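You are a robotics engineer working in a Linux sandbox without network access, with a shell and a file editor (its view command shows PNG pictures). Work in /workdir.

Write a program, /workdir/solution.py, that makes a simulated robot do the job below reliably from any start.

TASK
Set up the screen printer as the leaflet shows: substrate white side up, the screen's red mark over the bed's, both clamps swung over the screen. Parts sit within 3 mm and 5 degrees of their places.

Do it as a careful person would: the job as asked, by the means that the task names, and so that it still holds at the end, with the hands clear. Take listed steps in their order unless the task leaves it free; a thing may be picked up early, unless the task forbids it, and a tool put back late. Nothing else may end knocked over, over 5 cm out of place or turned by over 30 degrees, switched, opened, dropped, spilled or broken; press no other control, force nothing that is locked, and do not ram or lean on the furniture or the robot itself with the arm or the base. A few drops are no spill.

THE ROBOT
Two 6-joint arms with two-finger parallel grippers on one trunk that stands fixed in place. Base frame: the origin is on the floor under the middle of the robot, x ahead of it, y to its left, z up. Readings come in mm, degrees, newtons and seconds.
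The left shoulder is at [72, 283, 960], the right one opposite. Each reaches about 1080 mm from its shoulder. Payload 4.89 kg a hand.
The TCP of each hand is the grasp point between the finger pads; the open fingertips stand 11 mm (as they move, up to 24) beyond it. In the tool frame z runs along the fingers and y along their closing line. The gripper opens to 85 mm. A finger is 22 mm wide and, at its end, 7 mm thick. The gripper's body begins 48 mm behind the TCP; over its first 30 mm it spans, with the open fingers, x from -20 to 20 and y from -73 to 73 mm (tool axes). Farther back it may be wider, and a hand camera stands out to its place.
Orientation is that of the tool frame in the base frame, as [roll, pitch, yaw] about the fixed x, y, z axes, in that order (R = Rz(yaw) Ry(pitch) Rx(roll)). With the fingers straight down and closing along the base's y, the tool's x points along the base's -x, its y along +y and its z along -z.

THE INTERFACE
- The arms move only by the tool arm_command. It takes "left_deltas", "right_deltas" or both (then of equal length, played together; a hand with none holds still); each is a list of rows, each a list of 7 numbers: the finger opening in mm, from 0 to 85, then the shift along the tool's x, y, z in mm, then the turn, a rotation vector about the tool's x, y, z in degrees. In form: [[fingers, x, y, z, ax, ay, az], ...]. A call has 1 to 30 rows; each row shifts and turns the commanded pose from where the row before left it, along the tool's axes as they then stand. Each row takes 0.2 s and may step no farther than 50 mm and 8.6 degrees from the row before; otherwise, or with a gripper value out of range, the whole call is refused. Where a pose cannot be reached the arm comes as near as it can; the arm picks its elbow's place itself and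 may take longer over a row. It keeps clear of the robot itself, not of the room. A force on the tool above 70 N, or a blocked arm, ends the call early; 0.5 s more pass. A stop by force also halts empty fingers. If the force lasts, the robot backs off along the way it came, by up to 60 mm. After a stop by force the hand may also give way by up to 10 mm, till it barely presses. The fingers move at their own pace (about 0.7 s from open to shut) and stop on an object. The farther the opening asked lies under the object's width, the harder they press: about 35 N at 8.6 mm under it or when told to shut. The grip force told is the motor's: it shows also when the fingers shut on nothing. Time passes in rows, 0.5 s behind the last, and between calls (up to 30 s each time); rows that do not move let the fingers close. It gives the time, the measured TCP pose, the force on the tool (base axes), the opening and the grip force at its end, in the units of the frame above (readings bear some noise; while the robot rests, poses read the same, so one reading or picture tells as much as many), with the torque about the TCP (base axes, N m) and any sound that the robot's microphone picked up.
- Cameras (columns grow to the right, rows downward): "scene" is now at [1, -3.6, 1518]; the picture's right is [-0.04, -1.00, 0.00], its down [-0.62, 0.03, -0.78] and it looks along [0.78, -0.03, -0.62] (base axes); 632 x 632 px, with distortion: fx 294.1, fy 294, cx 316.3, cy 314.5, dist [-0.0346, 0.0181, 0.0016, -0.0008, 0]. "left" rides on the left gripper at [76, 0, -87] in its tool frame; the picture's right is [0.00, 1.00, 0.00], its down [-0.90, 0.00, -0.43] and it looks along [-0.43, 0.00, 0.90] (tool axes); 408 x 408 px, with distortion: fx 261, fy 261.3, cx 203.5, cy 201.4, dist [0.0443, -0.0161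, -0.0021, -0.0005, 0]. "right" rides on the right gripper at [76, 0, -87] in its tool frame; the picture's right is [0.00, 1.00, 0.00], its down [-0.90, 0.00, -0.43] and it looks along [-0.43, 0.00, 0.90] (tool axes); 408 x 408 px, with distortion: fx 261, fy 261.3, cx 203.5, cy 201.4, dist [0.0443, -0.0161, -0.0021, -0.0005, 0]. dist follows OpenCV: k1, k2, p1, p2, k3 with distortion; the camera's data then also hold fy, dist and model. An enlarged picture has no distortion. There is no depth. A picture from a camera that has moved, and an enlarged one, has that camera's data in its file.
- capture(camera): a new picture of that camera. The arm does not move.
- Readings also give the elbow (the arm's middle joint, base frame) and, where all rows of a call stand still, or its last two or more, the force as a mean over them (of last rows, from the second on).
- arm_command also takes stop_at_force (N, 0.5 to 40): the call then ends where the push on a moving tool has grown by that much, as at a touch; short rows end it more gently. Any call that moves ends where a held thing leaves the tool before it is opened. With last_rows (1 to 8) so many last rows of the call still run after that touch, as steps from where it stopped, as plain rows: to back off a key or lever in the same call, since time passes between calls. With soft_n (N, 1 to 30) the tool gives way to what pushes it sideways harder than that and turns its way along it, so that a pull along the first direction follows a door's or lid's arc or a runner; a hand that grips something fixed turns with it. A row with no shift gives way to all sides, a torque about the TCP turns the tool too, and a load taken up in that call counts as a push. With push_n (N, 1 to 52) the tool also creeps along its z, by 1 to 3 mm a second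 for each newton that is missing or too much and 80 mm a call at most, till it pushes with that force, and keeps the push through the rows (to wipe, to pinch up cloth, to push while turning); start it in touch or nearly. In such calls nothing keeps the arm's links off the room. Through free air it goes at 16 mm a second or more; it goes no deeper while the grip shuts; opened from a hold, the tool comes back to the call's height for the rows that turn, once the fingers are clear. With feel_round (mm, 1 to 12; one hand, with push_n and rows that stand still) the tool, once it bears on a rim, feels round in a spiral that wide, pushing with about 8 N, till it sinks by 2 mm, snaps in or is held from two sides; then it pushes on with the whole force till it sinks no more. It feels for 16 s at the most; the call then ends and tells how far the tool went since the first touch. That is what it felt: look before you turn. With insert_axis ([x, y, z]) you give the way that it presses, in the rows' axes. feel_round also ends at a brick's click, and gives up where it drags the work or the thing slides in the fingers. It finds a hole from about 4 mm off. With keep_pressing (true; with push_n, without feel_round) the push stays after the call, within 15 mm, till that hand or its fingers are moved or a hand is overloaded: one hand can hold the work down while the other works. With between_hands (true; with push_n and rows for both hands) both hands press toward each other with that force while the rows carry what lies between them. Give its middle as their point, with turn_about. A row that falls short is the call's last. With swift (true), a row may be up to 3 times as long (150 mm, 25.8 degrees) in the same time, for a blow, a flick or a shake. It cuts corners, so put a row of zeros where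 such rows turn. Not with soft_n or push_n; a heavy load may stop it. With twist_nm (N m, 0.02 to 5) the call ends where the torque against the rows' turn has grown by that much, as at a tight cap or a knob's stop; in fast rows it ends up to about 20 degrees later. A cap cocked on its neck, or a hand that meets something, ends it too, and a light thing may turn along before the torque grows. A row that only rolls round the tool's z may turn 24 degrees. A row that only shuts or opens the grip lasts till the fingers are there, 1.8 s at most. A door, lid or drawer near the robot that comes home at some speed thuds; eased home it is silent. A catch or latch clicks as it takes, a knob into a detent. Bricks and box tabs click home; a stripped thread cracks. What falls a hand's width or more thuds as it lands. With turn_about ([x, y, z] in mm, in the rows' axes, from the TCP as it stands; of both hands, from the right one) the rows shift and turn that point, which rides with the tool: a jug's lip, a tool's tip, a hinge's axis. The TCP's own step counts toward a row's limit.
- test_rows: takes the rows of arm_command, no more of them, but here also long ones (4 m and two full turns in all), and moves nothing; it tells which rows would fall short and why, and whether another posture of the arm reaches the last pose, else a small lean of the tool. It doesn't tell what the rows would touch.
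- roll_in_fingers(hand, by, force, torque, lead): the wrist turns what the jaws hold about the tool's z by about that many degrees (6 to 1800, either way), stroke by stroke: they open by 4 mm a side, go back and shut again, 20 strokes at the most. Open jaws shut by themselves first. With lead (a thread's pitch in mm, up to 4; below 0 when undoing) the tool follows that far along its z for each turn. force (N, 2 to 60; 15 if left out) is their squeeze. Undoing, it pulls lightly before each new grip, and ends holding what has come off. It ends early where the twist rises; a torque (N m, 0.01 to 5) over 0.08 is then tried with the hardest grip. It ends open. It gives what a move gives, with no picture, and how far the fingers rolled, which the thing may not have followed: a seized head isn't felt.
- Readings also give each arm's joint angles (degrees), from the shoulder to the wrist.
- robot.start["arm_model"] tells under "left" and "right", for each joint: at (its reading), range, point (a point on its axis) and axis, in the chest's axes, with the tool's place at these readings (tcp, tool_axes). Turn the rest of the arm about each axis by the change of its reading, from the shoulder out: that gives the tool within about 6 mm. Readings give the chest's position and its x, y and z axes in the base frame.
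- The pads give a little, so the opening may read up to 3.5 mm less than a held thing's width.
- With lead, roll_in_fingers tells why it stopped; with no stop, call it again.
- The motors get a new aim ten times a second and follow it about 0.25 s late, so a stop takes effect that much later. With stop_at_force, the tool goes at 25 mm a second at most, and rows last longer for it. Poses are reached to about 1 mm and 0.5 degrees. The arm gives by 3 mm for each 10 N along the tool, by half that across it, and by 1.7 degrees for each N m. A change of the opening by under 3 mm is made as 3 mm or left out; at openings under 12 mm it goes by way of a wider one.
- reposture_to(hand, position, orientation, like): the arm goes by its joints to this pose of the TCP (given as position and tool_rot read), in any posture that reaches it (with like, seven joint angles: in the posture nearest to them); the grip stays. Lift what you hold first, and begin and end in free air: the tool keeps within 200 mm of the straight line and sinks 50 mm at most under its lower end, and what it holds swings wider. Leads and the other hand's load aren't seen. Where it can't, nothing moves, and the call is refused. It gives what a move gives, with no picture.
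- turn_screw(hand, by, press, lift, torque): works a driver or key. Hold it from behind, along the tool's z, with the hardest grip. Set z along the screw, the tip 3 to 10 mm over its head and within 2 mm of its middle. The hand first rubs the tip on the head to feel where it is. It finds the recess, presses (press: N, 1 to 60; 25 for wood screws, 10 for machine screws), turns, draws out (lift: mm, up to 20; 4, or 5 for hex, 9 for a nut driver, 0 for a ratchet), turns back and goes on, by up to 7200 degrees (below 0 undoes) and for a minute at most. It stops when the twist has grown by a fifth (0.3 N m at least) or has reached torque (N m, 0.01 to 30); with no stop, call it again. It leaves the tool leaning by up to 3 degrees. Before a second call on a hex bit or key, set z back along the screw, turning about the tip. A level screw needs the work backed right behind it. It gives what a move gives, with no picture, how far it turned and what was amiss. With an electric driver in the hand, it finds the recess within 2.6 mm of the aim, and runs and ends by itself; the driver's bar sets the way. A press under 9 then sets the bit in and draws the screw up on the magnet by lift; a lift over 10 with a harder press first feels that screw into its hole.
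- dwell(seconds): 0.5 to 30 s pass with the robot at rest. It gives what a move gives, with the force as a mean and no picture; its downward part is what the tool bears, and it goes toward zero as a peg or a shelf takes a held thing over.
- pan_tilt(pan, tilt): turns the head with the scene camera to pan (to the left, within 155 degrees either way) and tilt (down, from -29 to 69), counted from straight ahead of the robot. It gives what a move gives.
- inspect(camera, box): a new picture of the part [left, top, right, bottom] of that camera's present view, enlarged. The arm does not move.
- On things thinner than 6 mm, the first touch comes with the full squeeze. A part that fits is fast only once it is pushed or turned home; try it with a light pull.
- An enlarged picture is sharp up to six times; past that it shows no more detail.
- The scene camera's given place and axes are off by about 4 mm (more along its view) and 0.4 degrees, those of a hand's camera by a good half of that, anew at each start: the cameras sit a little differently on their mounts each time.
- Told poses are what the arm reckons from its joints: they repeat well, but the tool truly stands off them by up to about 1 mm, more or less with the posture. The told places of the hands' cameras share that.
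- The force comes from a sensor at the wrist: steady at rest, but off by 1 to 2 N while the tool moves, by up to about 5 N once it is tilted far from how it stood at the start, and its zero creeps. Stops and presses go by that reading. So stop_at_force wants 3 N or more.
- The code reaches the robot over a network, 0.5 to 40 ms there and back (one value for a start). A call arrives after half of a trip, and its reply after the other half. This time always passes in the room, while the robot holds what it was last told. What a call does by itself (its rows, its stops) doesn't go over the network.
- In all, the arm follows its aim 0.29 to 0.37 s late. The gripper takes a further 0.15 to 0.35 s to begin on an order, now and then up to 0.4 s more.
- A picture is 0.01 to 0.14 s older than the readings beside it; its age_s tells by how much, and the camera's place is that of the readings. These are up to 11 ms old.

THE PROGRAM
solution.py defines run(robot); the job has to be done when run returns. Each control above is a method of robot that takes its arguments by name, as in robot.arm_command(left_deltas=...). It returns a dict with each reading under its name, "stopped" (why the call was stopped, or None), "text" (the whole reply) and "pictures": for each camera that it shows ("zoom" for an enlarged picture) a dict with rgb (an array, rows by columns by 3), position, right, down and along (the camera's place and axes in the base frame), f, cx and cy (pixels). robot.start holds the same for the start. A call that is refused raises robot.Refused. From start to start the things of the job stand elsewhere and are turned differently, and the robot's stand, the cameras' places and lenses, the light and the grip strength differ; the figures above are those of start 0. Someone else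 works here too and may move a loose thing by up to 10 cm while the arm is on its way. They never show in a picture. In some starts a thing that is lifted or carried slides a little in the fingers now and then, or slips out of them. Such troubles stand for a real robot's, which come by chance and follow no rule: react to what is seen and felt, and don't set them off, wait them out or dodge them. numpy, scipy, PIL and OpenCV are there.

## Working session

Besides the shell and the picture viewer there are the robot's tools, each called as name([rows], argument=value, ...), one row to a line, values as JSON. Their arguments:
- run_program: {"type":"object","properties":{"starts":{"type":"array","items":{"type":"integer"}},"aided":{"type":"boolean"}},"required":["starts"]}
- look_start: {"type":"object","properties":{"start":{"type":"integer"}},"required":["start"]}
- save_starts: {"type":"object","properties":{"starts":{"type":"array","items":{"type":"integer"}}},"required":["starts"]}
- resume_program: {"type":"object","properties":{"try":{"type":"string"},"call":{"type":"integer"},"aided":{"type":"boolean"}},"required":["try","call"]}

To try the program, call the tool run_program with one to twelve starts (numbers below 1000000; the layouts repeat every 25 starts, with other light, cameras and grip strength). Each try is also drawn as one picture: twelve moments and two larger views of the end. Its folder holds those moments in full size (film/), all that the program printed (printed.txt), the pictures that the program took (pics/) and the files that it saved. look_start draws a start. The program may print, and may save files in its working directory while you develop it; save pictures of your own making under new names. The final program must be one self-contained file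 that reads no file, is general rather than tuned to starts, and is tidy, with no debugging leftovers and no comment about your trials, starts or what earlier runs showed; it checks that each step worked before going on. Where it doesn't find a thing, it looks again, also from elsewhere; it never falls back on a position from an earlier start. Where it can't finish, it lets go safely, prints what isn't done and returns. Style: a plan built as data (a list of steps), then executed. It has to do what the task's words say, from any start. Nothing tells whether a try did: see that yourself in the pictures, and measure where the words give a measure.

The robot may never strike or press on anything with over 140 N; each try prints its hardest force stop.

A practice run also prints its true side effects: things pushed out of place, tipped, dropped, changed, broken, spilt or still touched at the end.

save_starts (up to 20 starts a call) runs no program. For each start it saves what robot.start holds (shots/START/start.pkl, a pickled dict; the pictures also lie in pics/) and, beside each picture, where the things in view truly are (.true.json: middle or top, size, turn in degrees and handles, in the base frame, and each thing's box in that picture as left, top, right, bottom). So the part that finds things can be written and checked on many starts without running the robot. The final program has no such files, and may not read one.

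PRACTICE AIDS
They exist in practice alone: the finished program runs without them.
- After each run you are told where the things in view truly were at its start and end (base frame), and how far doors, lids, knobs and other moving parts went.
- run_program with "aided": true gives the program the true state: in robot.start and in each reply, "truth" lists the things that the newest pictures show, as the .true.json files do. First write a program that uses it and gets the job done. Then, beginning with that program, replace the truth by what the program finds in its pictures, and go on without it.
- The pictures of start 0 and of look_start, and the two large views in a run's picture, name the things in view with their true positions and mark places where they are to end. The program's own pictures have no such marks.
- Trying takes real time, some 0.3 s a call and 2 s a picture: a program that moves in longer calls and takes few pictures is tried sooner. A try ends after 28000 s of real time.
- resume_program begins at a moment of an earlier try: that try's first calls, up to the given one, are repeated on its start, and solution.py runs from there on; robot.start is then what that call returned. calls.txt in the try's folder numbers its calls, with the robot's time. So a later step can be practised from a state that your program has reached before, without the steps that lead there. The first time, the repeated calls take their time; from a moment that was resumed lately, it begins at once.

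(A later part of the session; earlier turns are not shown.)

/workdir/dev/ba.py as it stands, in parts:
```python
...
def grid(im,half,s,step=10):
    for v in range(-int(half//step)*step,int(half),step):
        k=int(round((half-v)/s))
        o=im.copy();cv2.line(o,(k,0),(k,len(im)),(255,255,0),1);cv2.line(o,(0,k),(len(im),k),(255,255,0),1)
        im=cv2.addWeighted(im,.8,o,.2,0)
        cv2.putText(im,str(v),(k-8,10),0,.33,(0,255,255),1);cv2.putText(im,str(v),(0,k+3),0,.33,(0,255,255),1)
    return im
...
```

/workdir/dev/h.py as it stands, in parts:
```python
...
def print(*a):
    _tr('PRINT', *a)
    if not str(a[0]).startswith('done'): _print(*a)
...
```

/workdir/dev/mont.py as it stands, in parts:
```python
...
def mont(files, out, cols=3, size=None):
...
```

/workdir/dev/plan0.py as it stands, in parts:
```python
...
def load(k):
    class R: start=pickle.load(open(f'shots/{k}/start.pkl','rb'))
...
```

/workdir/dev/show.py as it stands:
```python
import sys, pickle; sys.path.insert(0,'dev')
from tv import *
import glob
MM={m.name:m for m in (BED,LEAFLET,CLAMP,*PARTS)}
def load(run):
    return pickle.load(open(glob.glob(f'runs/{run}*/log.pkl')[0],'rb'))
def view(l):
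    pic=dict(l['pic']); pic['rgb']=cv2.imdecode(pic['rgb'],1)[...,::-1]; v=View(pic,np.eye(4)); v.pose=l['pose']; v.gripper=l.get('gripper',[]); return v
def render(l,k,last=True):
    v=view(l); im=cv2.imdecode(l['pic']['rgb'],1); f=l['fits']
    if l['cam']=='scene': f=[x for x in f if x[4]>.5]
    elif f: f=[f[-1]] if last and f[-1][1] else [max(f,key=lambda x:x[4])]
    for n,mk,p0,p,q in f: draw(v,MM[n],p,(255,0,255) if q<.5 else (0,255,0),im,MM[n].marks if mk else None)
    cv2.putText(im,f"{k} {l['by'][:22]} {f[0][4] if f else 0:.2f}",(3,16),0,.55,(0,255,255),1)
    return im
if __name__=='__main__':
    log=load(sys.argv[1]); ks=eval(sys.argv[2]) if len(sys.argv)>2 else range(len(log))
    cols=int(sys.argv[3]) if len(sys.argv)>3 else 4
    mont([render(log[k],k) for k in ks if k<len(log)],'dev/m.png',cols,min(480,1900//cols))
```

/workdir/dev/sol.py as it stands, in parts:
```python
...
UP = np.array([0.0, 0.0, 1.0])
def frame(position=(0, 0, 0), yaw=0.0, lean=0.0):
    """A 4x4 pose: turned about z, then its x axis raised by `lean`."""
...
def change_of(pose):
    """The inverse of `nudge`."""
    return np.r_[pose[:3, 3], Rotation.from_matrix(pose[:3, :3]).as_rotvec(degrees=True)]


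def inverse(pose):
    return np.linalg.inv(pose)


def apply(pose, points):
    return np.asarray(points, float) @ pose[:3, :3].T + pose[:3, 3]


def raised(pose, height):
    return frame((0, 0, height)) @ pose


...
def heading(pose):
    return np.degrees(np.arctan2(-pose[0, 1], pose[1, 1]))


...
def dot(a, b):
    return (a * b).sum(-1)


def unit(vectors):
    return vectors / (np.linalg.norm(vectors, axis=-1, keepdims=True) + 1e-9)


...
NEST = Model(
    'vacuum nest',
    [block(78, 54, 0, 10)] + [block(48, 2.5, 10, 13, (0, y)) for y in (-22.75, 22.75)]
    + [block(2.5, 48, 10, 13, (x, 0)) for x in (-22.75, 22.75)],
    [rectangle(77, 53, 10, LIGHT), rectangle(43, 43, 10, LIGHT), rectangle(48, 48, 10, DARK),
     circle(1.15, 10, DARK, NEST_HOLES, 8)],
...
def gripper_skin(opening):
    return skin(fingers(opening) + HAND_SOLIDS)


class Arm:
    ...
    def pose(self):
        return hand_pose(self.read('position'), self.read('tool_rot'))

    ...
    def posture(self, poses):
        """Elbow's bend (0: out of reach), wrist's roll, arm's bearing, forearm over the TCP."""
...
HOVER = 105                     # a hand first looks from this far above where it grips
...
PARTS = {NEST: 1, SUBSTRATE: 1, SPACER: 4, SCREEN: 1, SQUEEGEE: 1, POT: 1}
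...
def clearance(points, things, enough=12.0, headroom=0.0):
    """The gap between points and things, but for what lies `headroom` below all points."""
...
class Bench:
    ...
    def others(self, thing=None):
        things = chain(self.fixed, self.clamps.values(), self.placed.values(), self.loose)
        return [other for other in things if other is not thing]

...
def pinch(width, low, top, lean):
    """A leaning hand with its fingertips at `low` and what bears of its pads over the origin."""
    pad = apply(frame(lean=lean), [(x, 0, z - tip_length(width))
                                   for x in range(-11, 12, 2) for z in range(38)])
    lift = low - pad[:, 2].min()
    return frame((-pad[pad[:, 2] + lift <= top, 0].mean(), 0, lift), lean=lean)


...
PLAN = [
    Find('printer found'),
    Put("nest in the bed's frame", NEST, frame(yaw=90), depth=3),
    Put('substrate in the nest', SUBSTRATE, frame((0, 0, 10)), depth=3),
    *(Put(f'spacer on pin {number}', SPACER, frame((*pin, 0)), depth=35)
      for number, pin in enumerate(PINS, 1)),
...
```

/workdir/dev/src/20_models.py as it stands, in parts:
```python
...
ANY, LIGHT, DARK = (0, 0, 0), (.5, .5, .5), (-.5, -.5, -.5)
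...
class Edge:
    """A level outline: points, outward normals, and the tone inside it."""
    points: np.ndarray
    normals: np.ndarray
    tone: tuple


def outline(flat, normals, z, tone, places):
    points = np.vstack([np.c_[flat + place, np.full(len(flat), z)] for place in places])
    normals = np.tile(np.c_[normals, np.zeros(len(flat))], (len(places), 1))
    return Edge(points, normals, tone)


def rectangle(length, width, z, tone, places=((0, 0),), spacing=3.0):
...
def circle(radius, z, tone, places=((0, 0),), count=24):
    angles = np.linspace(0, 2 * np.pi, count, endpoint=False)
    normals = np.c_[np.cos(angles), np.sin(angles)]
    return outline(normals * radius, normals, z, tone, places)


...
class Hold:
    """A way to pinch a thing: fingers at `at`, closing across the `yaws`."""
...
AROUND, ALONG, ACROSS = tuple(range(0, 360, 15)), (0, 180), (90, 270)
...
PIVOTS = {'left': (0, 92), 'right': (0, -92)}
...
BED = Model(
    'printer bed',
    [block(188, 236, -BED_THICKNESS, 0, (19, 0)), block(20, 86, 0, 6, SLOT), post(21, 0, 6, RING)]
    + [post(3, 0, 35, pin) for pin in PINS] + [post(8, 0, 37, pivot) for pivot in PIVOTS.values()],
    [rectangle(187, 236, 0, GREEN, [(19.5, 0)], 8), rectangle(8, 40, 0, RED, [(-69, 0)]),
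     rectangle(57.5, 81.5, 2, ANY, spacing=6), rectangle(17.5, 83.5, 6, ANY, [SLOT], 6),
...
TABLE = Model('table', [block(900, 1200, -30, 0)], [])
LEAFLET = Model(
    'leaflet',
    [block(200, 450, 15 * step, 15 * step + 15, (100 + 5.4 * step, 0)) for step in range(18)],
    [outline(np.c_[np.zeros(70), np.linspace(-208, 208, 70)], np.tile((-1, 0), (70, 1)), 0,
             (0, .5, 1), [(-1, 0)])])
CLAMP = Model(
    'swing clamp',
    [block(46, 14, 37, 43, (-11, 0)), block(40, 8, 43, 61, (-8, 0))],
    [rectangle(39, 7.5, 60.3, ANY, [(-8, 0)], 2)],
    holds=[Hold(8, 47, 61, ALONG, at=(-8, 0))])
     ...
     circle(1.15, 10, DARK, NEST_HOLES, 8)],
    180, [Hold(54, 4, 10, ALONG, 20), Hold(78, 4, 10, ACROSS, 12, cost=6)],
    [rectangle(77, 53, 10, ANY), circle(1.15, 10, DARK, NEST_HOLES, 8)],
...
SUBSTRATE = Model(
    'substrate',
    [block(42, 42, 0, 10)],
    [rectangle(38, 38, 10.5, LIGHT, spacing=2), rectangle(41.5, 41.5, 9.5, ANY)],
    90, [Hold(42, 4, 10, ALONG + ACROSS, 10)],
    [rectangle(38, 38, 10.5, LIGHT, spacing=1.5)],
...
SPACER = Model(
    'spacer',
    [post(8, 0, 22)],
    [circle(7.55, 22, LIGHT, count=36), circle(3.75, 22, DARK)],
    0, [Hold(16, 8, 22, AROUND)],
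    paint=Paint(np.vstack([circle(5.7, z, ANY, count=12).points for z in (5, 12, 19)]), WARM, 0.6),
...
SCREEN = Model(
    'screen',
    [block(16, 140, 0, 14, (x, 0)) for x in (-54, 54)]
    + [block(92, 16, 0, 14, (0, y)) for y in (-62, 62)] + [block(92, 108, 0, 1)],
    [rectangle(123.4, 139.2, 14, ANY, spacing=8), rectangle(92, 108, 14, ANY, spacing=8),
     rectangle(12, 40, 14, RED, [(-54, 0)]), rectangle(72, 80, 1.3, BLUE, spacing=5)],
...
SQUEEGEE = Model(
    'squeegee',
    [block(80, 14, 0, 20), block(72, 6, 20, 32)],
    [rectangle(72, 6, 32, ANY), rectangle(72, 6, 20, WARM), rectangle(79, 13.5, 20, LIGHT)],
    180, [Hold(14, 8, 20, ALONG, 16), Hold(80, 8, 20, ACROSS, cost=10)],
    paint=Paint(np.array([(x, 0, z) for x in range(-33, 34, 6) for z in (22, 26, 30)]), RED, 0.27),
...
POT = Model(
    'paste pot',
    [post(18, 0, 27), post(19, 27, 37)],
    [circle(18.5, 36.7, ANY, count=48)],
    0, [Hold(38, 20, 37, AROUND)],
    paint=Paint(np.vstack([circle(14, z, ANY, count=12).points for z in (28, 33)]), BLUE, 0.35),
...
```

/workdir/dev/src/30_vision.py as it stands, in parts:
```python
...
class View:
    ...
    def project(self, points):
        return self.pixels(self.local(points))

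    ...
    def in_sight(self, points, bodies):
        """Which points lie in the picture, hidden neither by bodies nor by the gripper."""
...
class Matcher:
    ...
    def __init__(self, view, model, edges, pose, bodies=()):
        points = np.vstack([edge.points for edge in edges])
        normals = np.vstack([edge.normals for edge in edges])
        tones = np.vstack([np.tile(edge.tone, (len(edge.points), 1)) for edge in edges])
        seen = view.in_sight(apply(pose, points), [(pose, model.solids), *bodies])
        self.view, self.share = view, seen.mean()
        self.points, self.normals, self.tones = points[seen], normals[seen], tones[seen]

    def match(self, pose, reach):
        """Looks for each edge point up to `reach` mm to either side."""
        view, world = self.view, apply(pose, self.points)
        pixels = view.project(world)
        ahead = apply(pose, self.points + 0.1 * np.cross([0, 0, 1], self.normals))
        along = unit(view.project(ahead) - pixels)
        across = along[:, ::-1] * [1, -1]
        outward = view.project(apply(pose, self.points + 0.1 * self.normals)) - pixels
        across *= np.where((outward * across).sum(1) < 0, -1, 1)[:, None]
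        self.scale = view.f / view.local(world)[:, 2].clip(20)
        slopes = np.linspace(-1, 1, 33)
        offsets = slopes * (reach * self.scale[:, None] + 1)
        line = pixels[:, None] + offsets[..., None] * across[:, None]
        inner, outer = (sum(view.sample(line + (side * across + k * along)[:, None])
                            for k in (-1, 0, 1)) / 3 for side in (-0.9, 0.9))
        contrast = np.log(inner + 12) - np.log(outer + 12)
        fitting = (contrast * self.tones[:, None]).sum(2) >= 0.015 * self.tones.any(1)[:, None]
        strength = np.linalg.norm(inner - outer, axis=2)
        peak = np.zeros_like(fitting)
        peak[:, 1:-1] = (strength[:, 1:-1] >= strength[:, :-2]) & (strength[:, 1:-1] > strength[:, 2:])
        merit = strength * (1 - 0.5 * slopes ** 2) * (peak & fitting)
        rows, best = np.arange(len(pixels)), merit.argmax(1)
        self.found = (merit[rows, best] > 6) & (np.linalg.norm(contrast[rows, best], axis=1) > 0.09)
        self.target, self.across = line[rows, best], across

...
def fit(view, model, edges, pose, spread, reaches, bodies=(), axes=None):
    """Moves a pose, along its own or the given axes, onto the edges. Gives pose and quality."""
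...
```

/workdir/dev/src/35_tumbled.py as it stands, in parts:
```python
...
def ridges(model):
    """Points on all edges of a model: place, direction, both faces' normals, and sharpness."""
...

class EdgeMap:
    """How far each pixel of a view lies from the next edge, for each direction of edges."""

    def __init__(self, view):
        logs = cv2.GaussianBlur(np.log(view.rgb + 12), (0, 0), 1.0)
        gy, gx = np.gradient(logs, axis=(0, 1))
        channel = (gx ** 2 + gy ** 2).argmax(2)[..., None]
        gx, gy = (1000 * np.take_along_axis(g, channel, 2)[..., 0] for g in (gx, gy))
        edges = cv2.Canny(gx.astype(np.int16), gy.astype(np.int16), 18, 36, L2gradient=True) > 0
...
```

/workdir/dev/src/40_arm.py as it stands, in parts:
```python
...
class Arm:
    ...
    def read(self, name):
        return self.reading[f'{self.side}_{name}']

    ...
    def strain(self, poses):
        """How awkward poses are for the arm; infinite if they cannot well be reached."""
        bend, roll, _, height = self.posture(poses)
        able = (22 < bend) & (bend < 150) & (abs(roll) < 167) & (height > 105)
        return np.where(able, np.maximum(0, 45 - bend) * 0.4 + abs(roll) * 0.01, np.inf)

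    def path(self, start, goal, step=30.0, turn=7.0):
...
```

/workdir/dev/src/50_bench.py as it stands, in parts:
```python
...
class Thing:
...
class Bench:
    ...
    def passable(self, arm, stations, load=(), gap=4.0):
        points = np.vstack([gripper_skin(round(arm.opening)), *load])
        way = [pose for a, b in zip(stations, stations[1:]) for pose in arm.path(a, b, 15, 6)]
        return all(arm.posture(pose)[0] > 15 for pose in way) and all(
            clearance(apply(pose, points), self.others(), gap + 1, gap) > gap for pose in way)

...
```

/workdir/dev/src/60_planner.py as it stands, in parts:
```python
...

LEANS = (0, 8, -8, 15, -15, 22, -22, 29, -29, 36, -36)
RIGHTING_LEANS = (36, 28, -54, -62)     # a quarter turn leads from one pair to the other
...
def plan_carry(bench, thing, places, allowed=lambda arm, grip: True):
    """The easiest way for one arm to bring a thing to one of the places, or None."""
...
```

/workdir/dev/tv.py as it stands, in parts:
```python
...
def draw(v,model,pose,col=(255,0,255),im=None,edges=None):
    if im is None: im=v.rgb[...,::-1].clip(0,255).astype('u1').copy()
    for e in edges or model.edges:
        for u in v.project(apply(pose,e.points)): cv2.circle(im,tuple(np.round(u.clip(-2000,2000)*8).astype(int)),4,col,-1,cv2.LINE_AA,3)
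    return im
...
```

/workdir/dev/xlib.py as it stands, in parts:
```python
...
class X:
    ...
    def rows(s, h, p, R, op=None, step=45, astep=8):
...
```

View /workdir/dev/m.png

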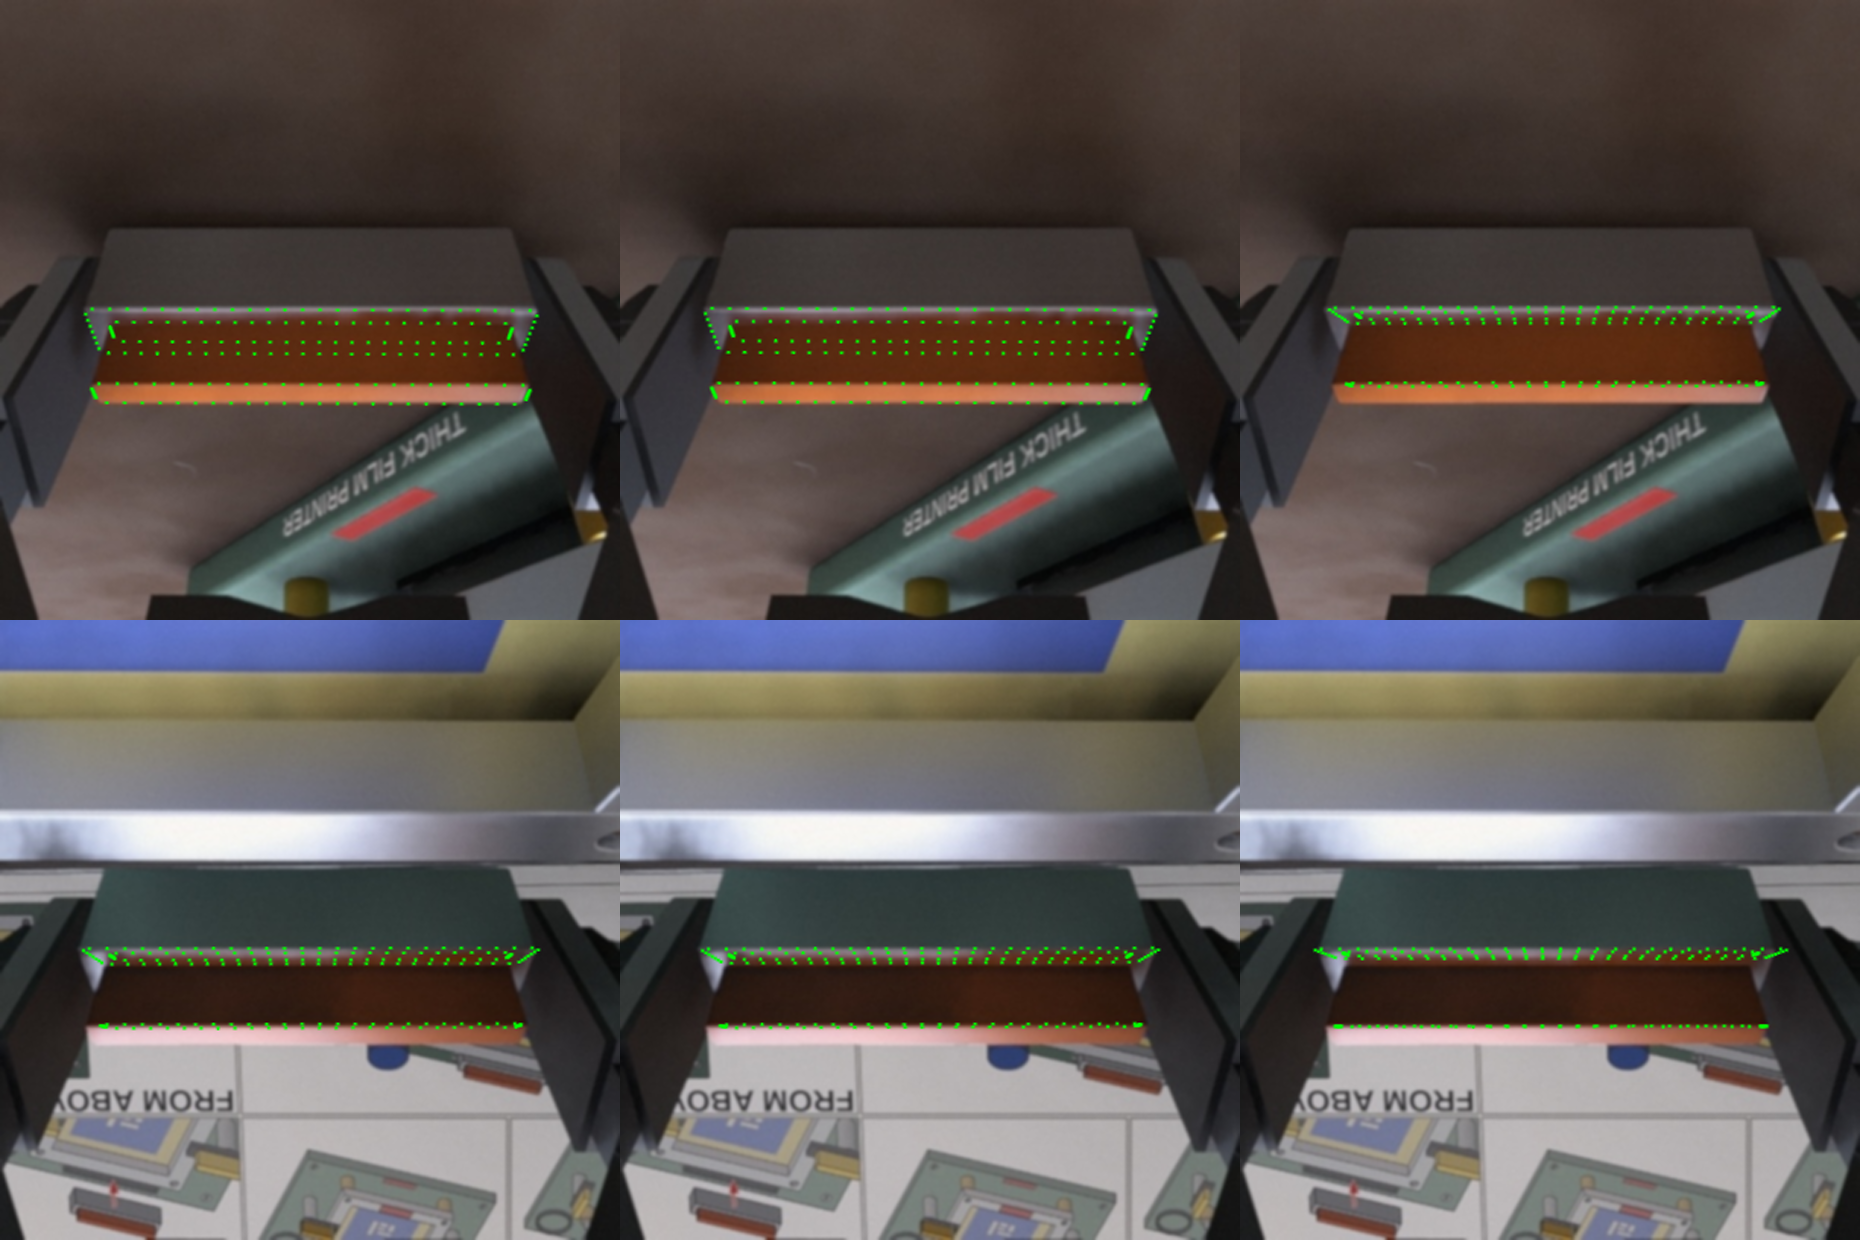

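```bash
cd /workdir && cat > dev/t5.py <<'E'
from plan0 import *
import sol
b=load(4); t=[t for t in b.loose if t.model is NEST][0]; print(t.pose[:3,3],heading(t.pose), b.fixed[2].pose[:3,3], heading(b.fixed[2].pose))
for arm in b.arms:
  for hold in NEST.holds:
    for yaw in hold.yaws:
      for lean in (29,36,43,50,-29,-36,-43,-50):
        g=frame(yaw=yaw)@pinch(hold.width,hold.low,hold.top,lean); H=t.pose@g
        bend,roll,_,h=arm.posture(H); b2=arm.posture(raised(H,HOVER))[0]
        if bend>0:
            pts=apply(H,gripper_skin(min(85,hold.width+14)))
            print(arm.side,hold.width,yaw,lean,'bend %.0f %.0f roll %.0f h %.0f'%(bend,b2,roll,h),[(o.model.name[:7],round(clearance(pts,[o]),1)) for o in b.others(t) if clearance(pts,[o])<12])
print(b.arms[0].reading['arm_model']['left']['range'])
E
python dev/t5.py
```

```text
[1005.  -36.  740.] -85.0 [1035.    0.  740.] 0.0
right 78 90 29 bend 12 9 roll -9 h 164 [('printer', np.float64(1.7)), ('leaflet', np.float64(10.4))]
right 78 90 36 bend 26 27 roll -9 h 138 [('printer', np.float64(0.2)), ('leaflet', np.float64(11.3))]
right 78 90 43 bend 33 35 roll -8 h 110 [('printer', np.float64(-6.8))]
right 78 90 50 bend 36 40 roll -8 h 80 [('printer', np.float64(-7.9)), ('table', np.float64(-9.2))]
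right 78 270 -29 bend 12 9 roll 171 h 164 [('leaflet', np.float64(10.4))]
right 78 270 -36 bend 26 27 roll 171 h 138 [('leaflet', np.float64(11.3))]
right 78 270 -43 bend 33 35 roll 172 h 110 [('printer', np.float64(1.0))]
right 78 270 -50 bend 36 40 roll 172 h 80 [('printer', np.float64(0.1))]
[[-170.0, 170.0], [-95.0, 112.0], [0.0, 0.0], [2.0, 164.0], [-66.0, 273.0], [-170.0, 170.0], [-175.0, 175.0]]
```

```bash
cd /workdir && cat > dev/t6.py <<'E'
from plan0 import *
import matplotlib; matplotlib.use('Agg'); import matplotlib.pyplot as plt
fig,ax=plt.subplots(1,2,figsize=(16,8)); col=dict(zip(PARTS,'rgbkmc'))
for k in range(12):
    b=load(k); B=b.bed[:3,3]
    for t in b.loose:
        p=t.pose[:3,3]; ax[0].plot(-p[1],p[0],'o',color=col[t.model]); ax[1].plot(-(p-B)[1],(p-B)[0],'o',color=col[t.model])
    ax[0].plot(-B[1],B[0],'k+',ms=20)
    print(k,B[:2],b.fixed[2].pose[:2,3]-B[:2],round(heading(b.fixed[2].pose)), max((round(min(np.hypot(p[0]-72,p[1]-s*283) for s in (1,-1))),t.model.name) for t in b.loose for p in [t.pose[:3,3]]))
ax[1].plot([-118,118,118,-118,-118],[-75,-75,113,113,-75])
for a in ax: a.set_aspect('equal'); a.grid()
plt.tight_layout(); plt.savefig('dev/m.png',dpi=80)
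E
python dev/t6.py
```

```text
Traceback (most recent call last):
  File "/workdir/dev/t6.py", line 2, in <module>
    import matplotlib; matplotlib.use('Agg'); import matplotlib.pyplot as plt
    ^^^^^^^^^^^^^^^^^
ModuleNotFoundError: No module named 'matplotlib'
```

```bash
cd /workdir && cat > dev/t6.py <<'E'
from plan0 import *
im=np.full((700,1800,3),255,'u1'); col=dict(zip(PARTS,[(0,0,255),(0,160,0),(255,0,0),(0,0,0),(255,0,255),(200,200,0)]))
A=lambda p:(int(450-p[1]),int(1130-p[0])); R=lambda p:(int(1350-p[1]),int(350-p[0]))
for k in range(12):
    b=load(k); B=b.bed[:3,3]
    for t in b.loose:
        p=t.pose[:3,3]; cv2.circle(im,A(p),5,col[t.model],-1); cv2.circle(im,R(p-B),5,col[t.model],-1)
    cv2.drawMarker(im,A(B),(0,0,0),0,30)
    print(k,B[:2],b.fixed[2].pose[:2,3]-B[:2],round(heading(b.fixed[2].pose)), max((round(min(np.hypot(p[0]-72,p[1]-s*283) for s in (1,-1))),t.model.name) for t in b.loose for p in [t.pose[:3,3]]))
cv2.rectangle(im,R((-75,-118)),R((113,118)),(0,0,0))
for x in range(500,1101,100): cv2.putText(im,str(x),A((x,440)),0,.5,(0,0,0)); cv2.line(im,A((x,400)),A((x,-400)),(220,220,220))
cv2.imwrite('dev/m.png',im)
E
python dev/t6.py
```

```text
0 [835. -50.] [200.   0.] 0 (950, 'spacer')
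1 [ 835. -100.] [200.   0.] 0 (928, 'paste pot')
2 [785.   0.] [200.   0.] 0 (916, 'spacer')
3 [885.  50.] [200.   0.] 0 (875, 'paste pot')
4 [835.   0.] [200.   0.] 0 (965, 'vacuum nest')
5 [785.   0.] [200.   0.] 0 (898, 'vacuum nest')
6 [735. 100.] [200.   0.] 0 (763, 'vacuum nest')
7 [785.   0.] [200.   0.] 0 (892, 'spacer')
8 [785.  50.] [200.   0.] 0 (908, 'spacer')
9 [735. -50.] [200.   0.] 0 (857, 'paste pot')
10 [ 835. -100.] [200.   0.] 0 (840, 'screen')
11 [835. -50.] [200.   0.] 0 (868, 'substrate')
```

View /workdir/dev/m.png

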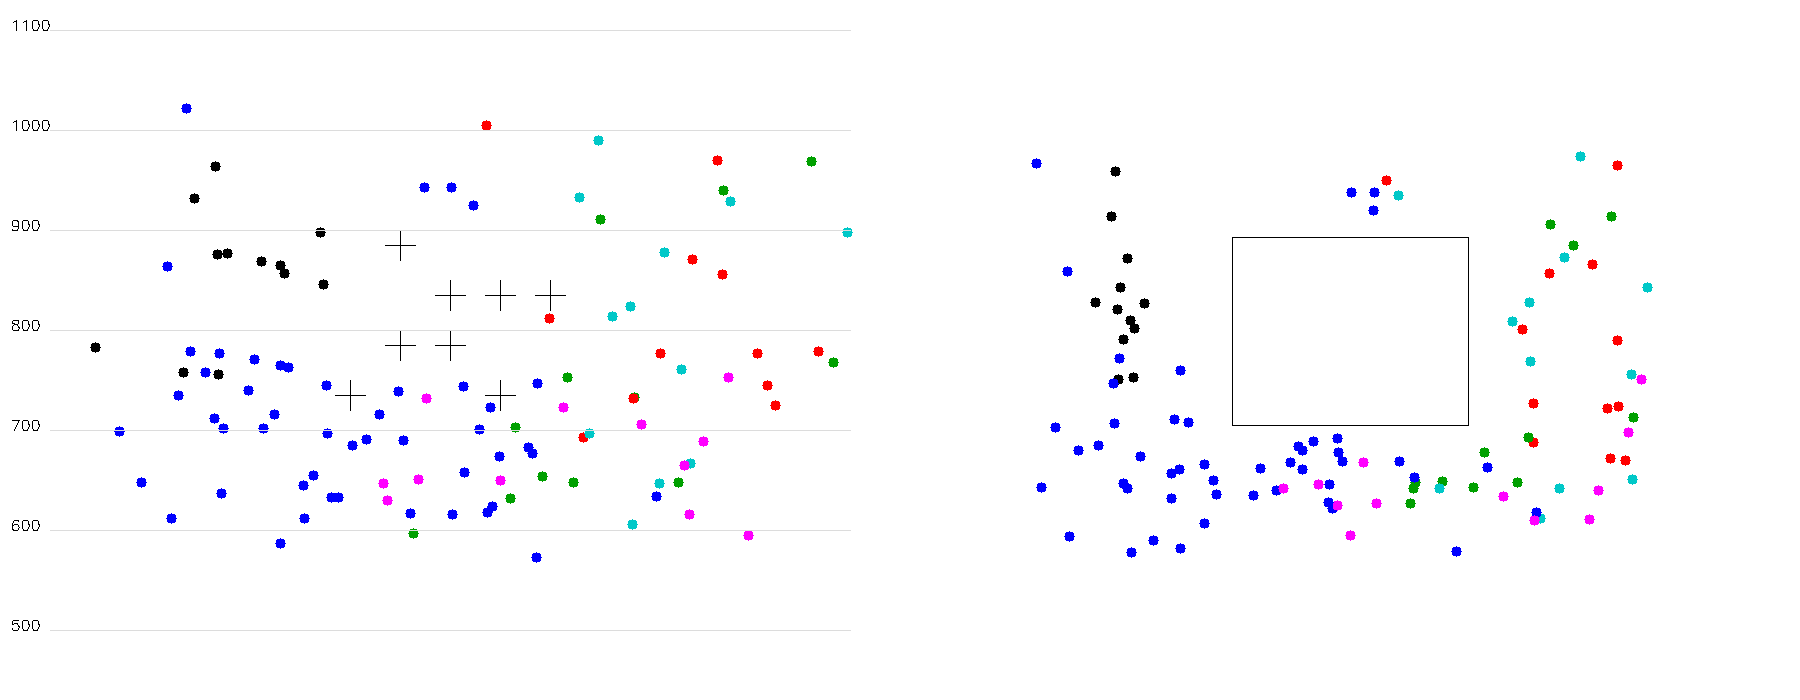

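```bash
cd /workdir && python - <<'E'
import re
def sub(f,a,b):
    s=open(f).read(); assert s.count(a)==1,(f,a,s.count(a)); open(f,'w').write(s.replace(a,b))
sub('dev/src/40_arm.py','''        able = (22 < bend) & (bend < 150) & (abs(roll) < 167) & (height > 105)
        return np.where(able, np.maximum(0, 45 - bend) * 0.4 + abs(roll) * 0.01, np.inf)
''','''        stretch = np.interp(bend, (13, 24, 45), (30, 8, 0))
        wind = np.interp(abs(roll), (0, 165, 173), (0, 1.6, 18))
        able = (13 < bend) & (bend < 150) & (abs(roll) < 173) & (height > 105)
        return np.where(able, stretch + wind, np.inf)
''')
sub('dev/src/50_bench.py','arm.posture(pose)[0] > 15','arm.posture(pose)[0] > 8')
sub('dev/src/60_planner.py','LEANS = (0, 8, -8, 15, -15, 22, -22, 29, -29, 36, -36)','LEANS = (0, 8, -8, 15, -15, 22, -22, 28, -28, 33, -33, 38, -38, 43, -43)')
sub('dev/src/20_models.py','Hold(78, 4, 10, ACROSS, 12, cost=6)','Hold(78, 4, 10, ACROSS, 16, cost=6)')
E
dev/build.sh; cat > dev/mc.py <<'E'
from plan0 import *
rng=np.random.default_rng(int(sys.argv[1])); N=int(sys.argv[2])
b=load(0); res={}
for m in (NEST,SUBSTRATE,SPACER,SCREEN,SQUEEGEE,POT):
    n=0; out=[]
    while n<N:
        B=np.array([rng.choice([735,785,835,885]),rng.choice([-100,-50,0,50,100]),756.])
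        b.bed=frame(B); b.table=raised(b.bed,-16); b.clamps={s:Thing(CLAMP,b.bed@frame((*p,0),(90 if s=='left' else -90)*(m in (SQUEEGEE,POT)))) for s,p in PIVOTS.items()}
        b.fixed=[Thing(BED,b.bed),Thing(TABLE,b.table),Thing(LEAFLET,frame(B+(200,0,-16)))]
        for st in PLAN[1:]:
            if isinstance(st,Put):
                if st.model is m: break
                b.fixed.append(Thing(st.model,b.bed@st.place))
        t=Thing(m,frame(B+(rng.uniform(-200,200),rng.uniform(-310,320),-16),rng.uniform(0,360))); b.loose=[t]
        r=min(np.hypot(t.pose[0,3]-72,t.pose[1,3]-s*283) for s in (1,-1))
        if r>1000 or r<860 or clearance(apply(raised(t.pose,1),m.skin),[b.fixed[0],b.fixed[2]],20)<10: continue
        n+=1
        c=plan_carry(b,t,[frame((600,y,740),a) for y in (-200,200) for a in range(0,360,45)])
        out.append(c.cost if c else np.inf)
        if c is None: print('  ',m.name,B[:2],(t.pose[:3,3]-B)[:2].round(),round(heading(t.pose)),'r',round(r))
    out=np.array(out); print(m.name,'fail %.2f'%np.isinf(out).mean(),'cost>40 %.2f'%(out>40).mean(),flush=True)
E
time python dev/mc.py 0 60
```

```text
vacuum nest fail 0.00 cost>40 0.00
substrate fail 0.00 cost>40 0.00
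spacer fail 0.00 cost>40 0.00
screen fail 0.00 cost>40 0.00
squeegee fail 0.00 cost>40 0.00
paste pot fail 0.00 cost>40 0.00
real	1m23.407s
user	1m23.500s
sys	0m0.084s
```

```bash
cd /workdir && sed -i 's/if r>1000 or r<860 or/if r>1010 or r<930 or/; s/rng.uniform(-200,200),rng.uniform(-310,320)/rng.uniform(100,200),rng.uniform(-200,200)/' dev/mc.py && time python dev/mc.py 1 50; python dev/plan0.py '[4]'
```

```text
   vacuum nest [ 885. -100.] [103. 172.] 94 r 940
   vacuum nest [885. 100.] [ 148. -130.] 69 r 994
vacuum nest fail 0.04 cost>40 0.06
   substrate [885.   0.] [160. -20.] -20 r 1008
   substrate [885.  50.] [152. -23.] 26 r 998
substrate fail 0.04 cost>40 0.08
spacer fail 0.00 cost>40 0.00
screen fail 0.00 cost>40 0.00
   squeegee [885. 100.] [169. -50.] 96 r 1009
   squeegee [885. -50.] [172. -15.] 88 r 1008
   squeegee [ 885. -100.] [145.  69.] -111 r 990
   squeegee [885. 100.] [165.  44.] 85 r 988
   squeegee [ 885. -100.] [159.  67.] -108 r 1004
   squeegee [885. 100.] [150.   1.] -98 r 980
squeegee fail 0.12 cost>40 0.22
Still running in the background as job /tmp/bash_jobs.1000/25e53f4a3524 (pid 3339).
```

```bash
cd /workdir && cat > dev/ed.py <<'E'
def sub(f,a,b):
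    f='/workdir/dev/'+f if '/' not in f or f.startswith('src') else f
    s=open(f).read(); assert s.count(a)==1,(f,a,s.count(a)); open(f,'w').write(s.replace(a,b))
E
cd dev && python - <<'E'
from ed import sub
sub('src/20_models.py','''    """A level outline: points, outward normals, and the tone inside it."""
    points: np.ndarray
    normals: np.ndarray
    tone: tuple
''','''    """An outline: its points, their outward normals and directions, and the tone inside it."""
    points: np.ndarray
    normals: np.ndarray
    ways: np.ndarray
    tone: tuple
''')
sub('src/20_models.py','return Edge(points, normals, tone)','return Edge(points, normals, np.cross(UP, normals), tone)')
sub('src/30_vision.py','''        points = np.vstack([edge.points for edge in edges])
        normals = np.vstack([edge.normals for edge in edges])
        tones = np.vstack([np.tile(edge.tone, (len(edge.points), 1)) for edge in edges])
        seen = view.in_sight(apply(pose, points), [(pose, model.solids), *bodies])
        self.view, self.share = view, seen.mean()
        self.points, self.normals, self.tones = points[seen], normals[seen], tones[seen]
''','''        rows = np.vstack([np.stack(np.broadcast_arrays(e.points, e.normals, e.ways, e.tone), 1)
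                          for e in edges])
        seen = view.in_sight(apply(pose, rows[:, 0]), [(pose, model.solids), *bodies])
        self.view, self.share = view, seen.mean()
        self.points, self.normals, self.ways, self.tones = rows[seen].swapaxes(0, 1)
''')
sub('src/30_vision.py','''        ahead = apply(pose, self.points + 0.1 * np.cross([0, 0, 1], self.normals))
        along = unit(view.project(ahead) - pixels)
''','''        along = unit(view.project(apply(pose, self.points + 0.1 * self.ways)) - pixels)
''')
sub('src/35_tumbled.py','''class EdgeMap:''','''def flanks(model, eye):
    """The edges below a model's upper faces that show from an eye in the model's frame."""
    points, ways, first, second, sharp = ridges(model)
    a, b = (dot(eye - points, normals) > 0 for normals in (first, second))
    shown = np.where(sharp, a | b, a ^ b) & (np.maximum(first, second)[:, 2] < 0.5)
    return Edge(points[shown], (first + second)[shown], ways[shown], ANY)


class EdgeMap:''')
E
cd ..; dev/build.sh; cat > dev/t7.py <<'E'
from show import *
import re
# in-hand pictures: (run, k, model, nominal pose, hand pose)
def inhand(pat):
    for f in sorted(glob.glob(f'runs/{pat}/log.pkl')):
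        log=pickle.load(open(f,'rb'))
        for k,l in enumerate(log):
            if l['cam']!='scene' and l['fits'] and l.get('gripper'):
                hand=l['gripper'][0][0]; n,mk,p0,p,q=l['fits'][0]
                if mk and n in MM and MM[n] in PARTS:
                    yield f.split('/')[1],k,l,MM[n],p,q,hand
if __name__=='__main__':
    ims=[]
    for run,k,l,m,p,q,hand in inhand(sys.argv[1]):
        v=view(l); E=m.marks+[flanks(m,apply(inverse(p),v.pose[:3,3]))]
        P,q2=fit(v,m,E,p,(2,1,2,1,4,1),(2,1,.6,.5),axes=hand)
        im=draw(v,m,p,(0,255,0),None,E); cv2.putText(im,f'{k} {q:.2f} {q2:.2f}',(3,16),0,.55,(0,255,255),1); ims.append(im)
        print(run,k,m.name,'%.2f %.2f'%(q,q2),change_of(inverse(hand)@P@inverse(p)@hand))
    mont(ims[:20],'dev/m.png',5,380)
E
python dev/t7.py 014_start3
```

```text
014_start3 14 vacuum nest 1.00 1.00 [ 0.   0.   0.  -0.1  0.1 -0.1]
014_start3 15 vacuum nest 0.96 0.97 [ 0.1  0.  -0.1 -0.1  0.  -0.1]
014_start3 22 substrate 1.00 1.00 [ 0.  0. -0. -0. -0.  0.]
014_start3 23 substrate 1.00 1.00 [-0.  0. -0. -0. -0. -0.]
014_start3 28 spacer 0.95 0.98 [-0.6 -0.2 -0.1  0.1 -0.3 -0.1]
014_start3 29 spacer 0.97 0.99 [-0.4 -0.  -0.   0.1 -0.7 -0. ]
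014_start3 30 spacer 1.00 1.00 [ 0.3  0.  -0.6 -0.  -0.6  0. ]
014_start3 31 spacer 1.00 0.98 [ 0.3  0.  -0.5 -0.1 -0.4  0. ]
014_start3 32 spacer 0.90 0.84 [-0.7 -0.2 -0.5  0.1 -0.4 -0.1]
014_start3 36 spacer 1.00 0.75 [-0.4 -0.   0.   0.  -0.5 -0. ]
014_start3 37 spacer 0.98 1.00 [-1.2  0.1  0.  -0.1 -2.4  0. ]
014_start3 38 spacer 0.96 0.97 [ 0.9 -0.  -1.5  0.2 -0.8 -0.1]
014_start3 39 spacer 0.81 0.86 [ 0.7  0.  -1.4  0.2 -1.2 -0.1]
014_start3 40 spacer 0.84 0.81 [-0.4 -0.2 -0.2  0.1 -0.2 -0. ]
014_start3 44 spacer 1.00 0.95 [-0.7 -0.1 -0.5  0.1 -0.5  0. ]
014_start3 45 spacer 0.95 0.95 [-0.3 -0.1 -0.1  0.3 -0.8  0. ]
014_start3 46 spacer 0.80 0.93 [-0.2  0.   0.  -0.  -0.7 -0. ]
014_start3 47 spacer 1.00 1.00 [0.4 0.  0.5 0.1 3.5 0. ]
014_start3 48 spacer 0.96 0.89 [-0.6 -0.1 -0.6  0.1 -0.5  0. ]
014_start3 52 spacer 0.97 0.90 [-0.8 -0.2 -0.4  0.1 -0.5 -0. ]
014_start3 53 spacer 0.97 0.93 [-0.5 -0.1  0.3  0.4 -0.9 -0. ]
014_start3 54 spacer 0.87 0.89 [ 0.1 -0.1 -0.5  0.2 -1.2 -0. ]
014_start3 55 spacer 1.00 1.00 [ 0.3  0.  -0.7  0.  -0.9 -0. ]
014_start3 56 spacer 0.96 0.91 [-0.4 -0.2 -0.7  0.1 -0.4 -0. ]
014_start3 62 screen 0.98 0.98 [ 0.  -0.  -0.1  0.  -0.  -0. ]
014_start3 63 screen 0.98 0.98 [ 0. -0. -0.  0. -0. -0.]
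014_start3 74 squeegee 0.97 0.86 [-0.8 -0.   0.2  0.  -0.6 -0. ]
014_start3 75 squeegee 0.86 0.79 [-0.2  0.1 -0.   0.1 -1.   0.2]
014_start3 76 squeegee 0.88 0.81 [ 0.3  0.  -0.3 -0.  -1.2 -0.1]
014_start3 77 squeegee 0.76 0.81 [-1.2 -0.1  1.1  0.   3.2  0.2]
014_start3 78 squeegee 0.98 0.97 [-0.5  0.1  0.1 -0.  -0.4 -0. ]
014_start3 82 paste pot 1.00 0.96 [-0.5 -0.2 -0.1  0.1 -0.3 -0.1]
014_start3 83 paste pot 1.00 0.85 [ 0.5 -0.2 -0.8  0.2  0.3 -0.2]
014_start3 84 paste pot 0.90 0.75 [ 0.2  0.1 -0.2  0.  -0.   0. ]
014_start3 85 paste pot 1.00 0.82 [ 0. -0. -0. -0.  0.  0.]
014_start3 86 paste pot 1.00 0.95 [0.6 0.  1.3 0.  0.5 0. ]
```

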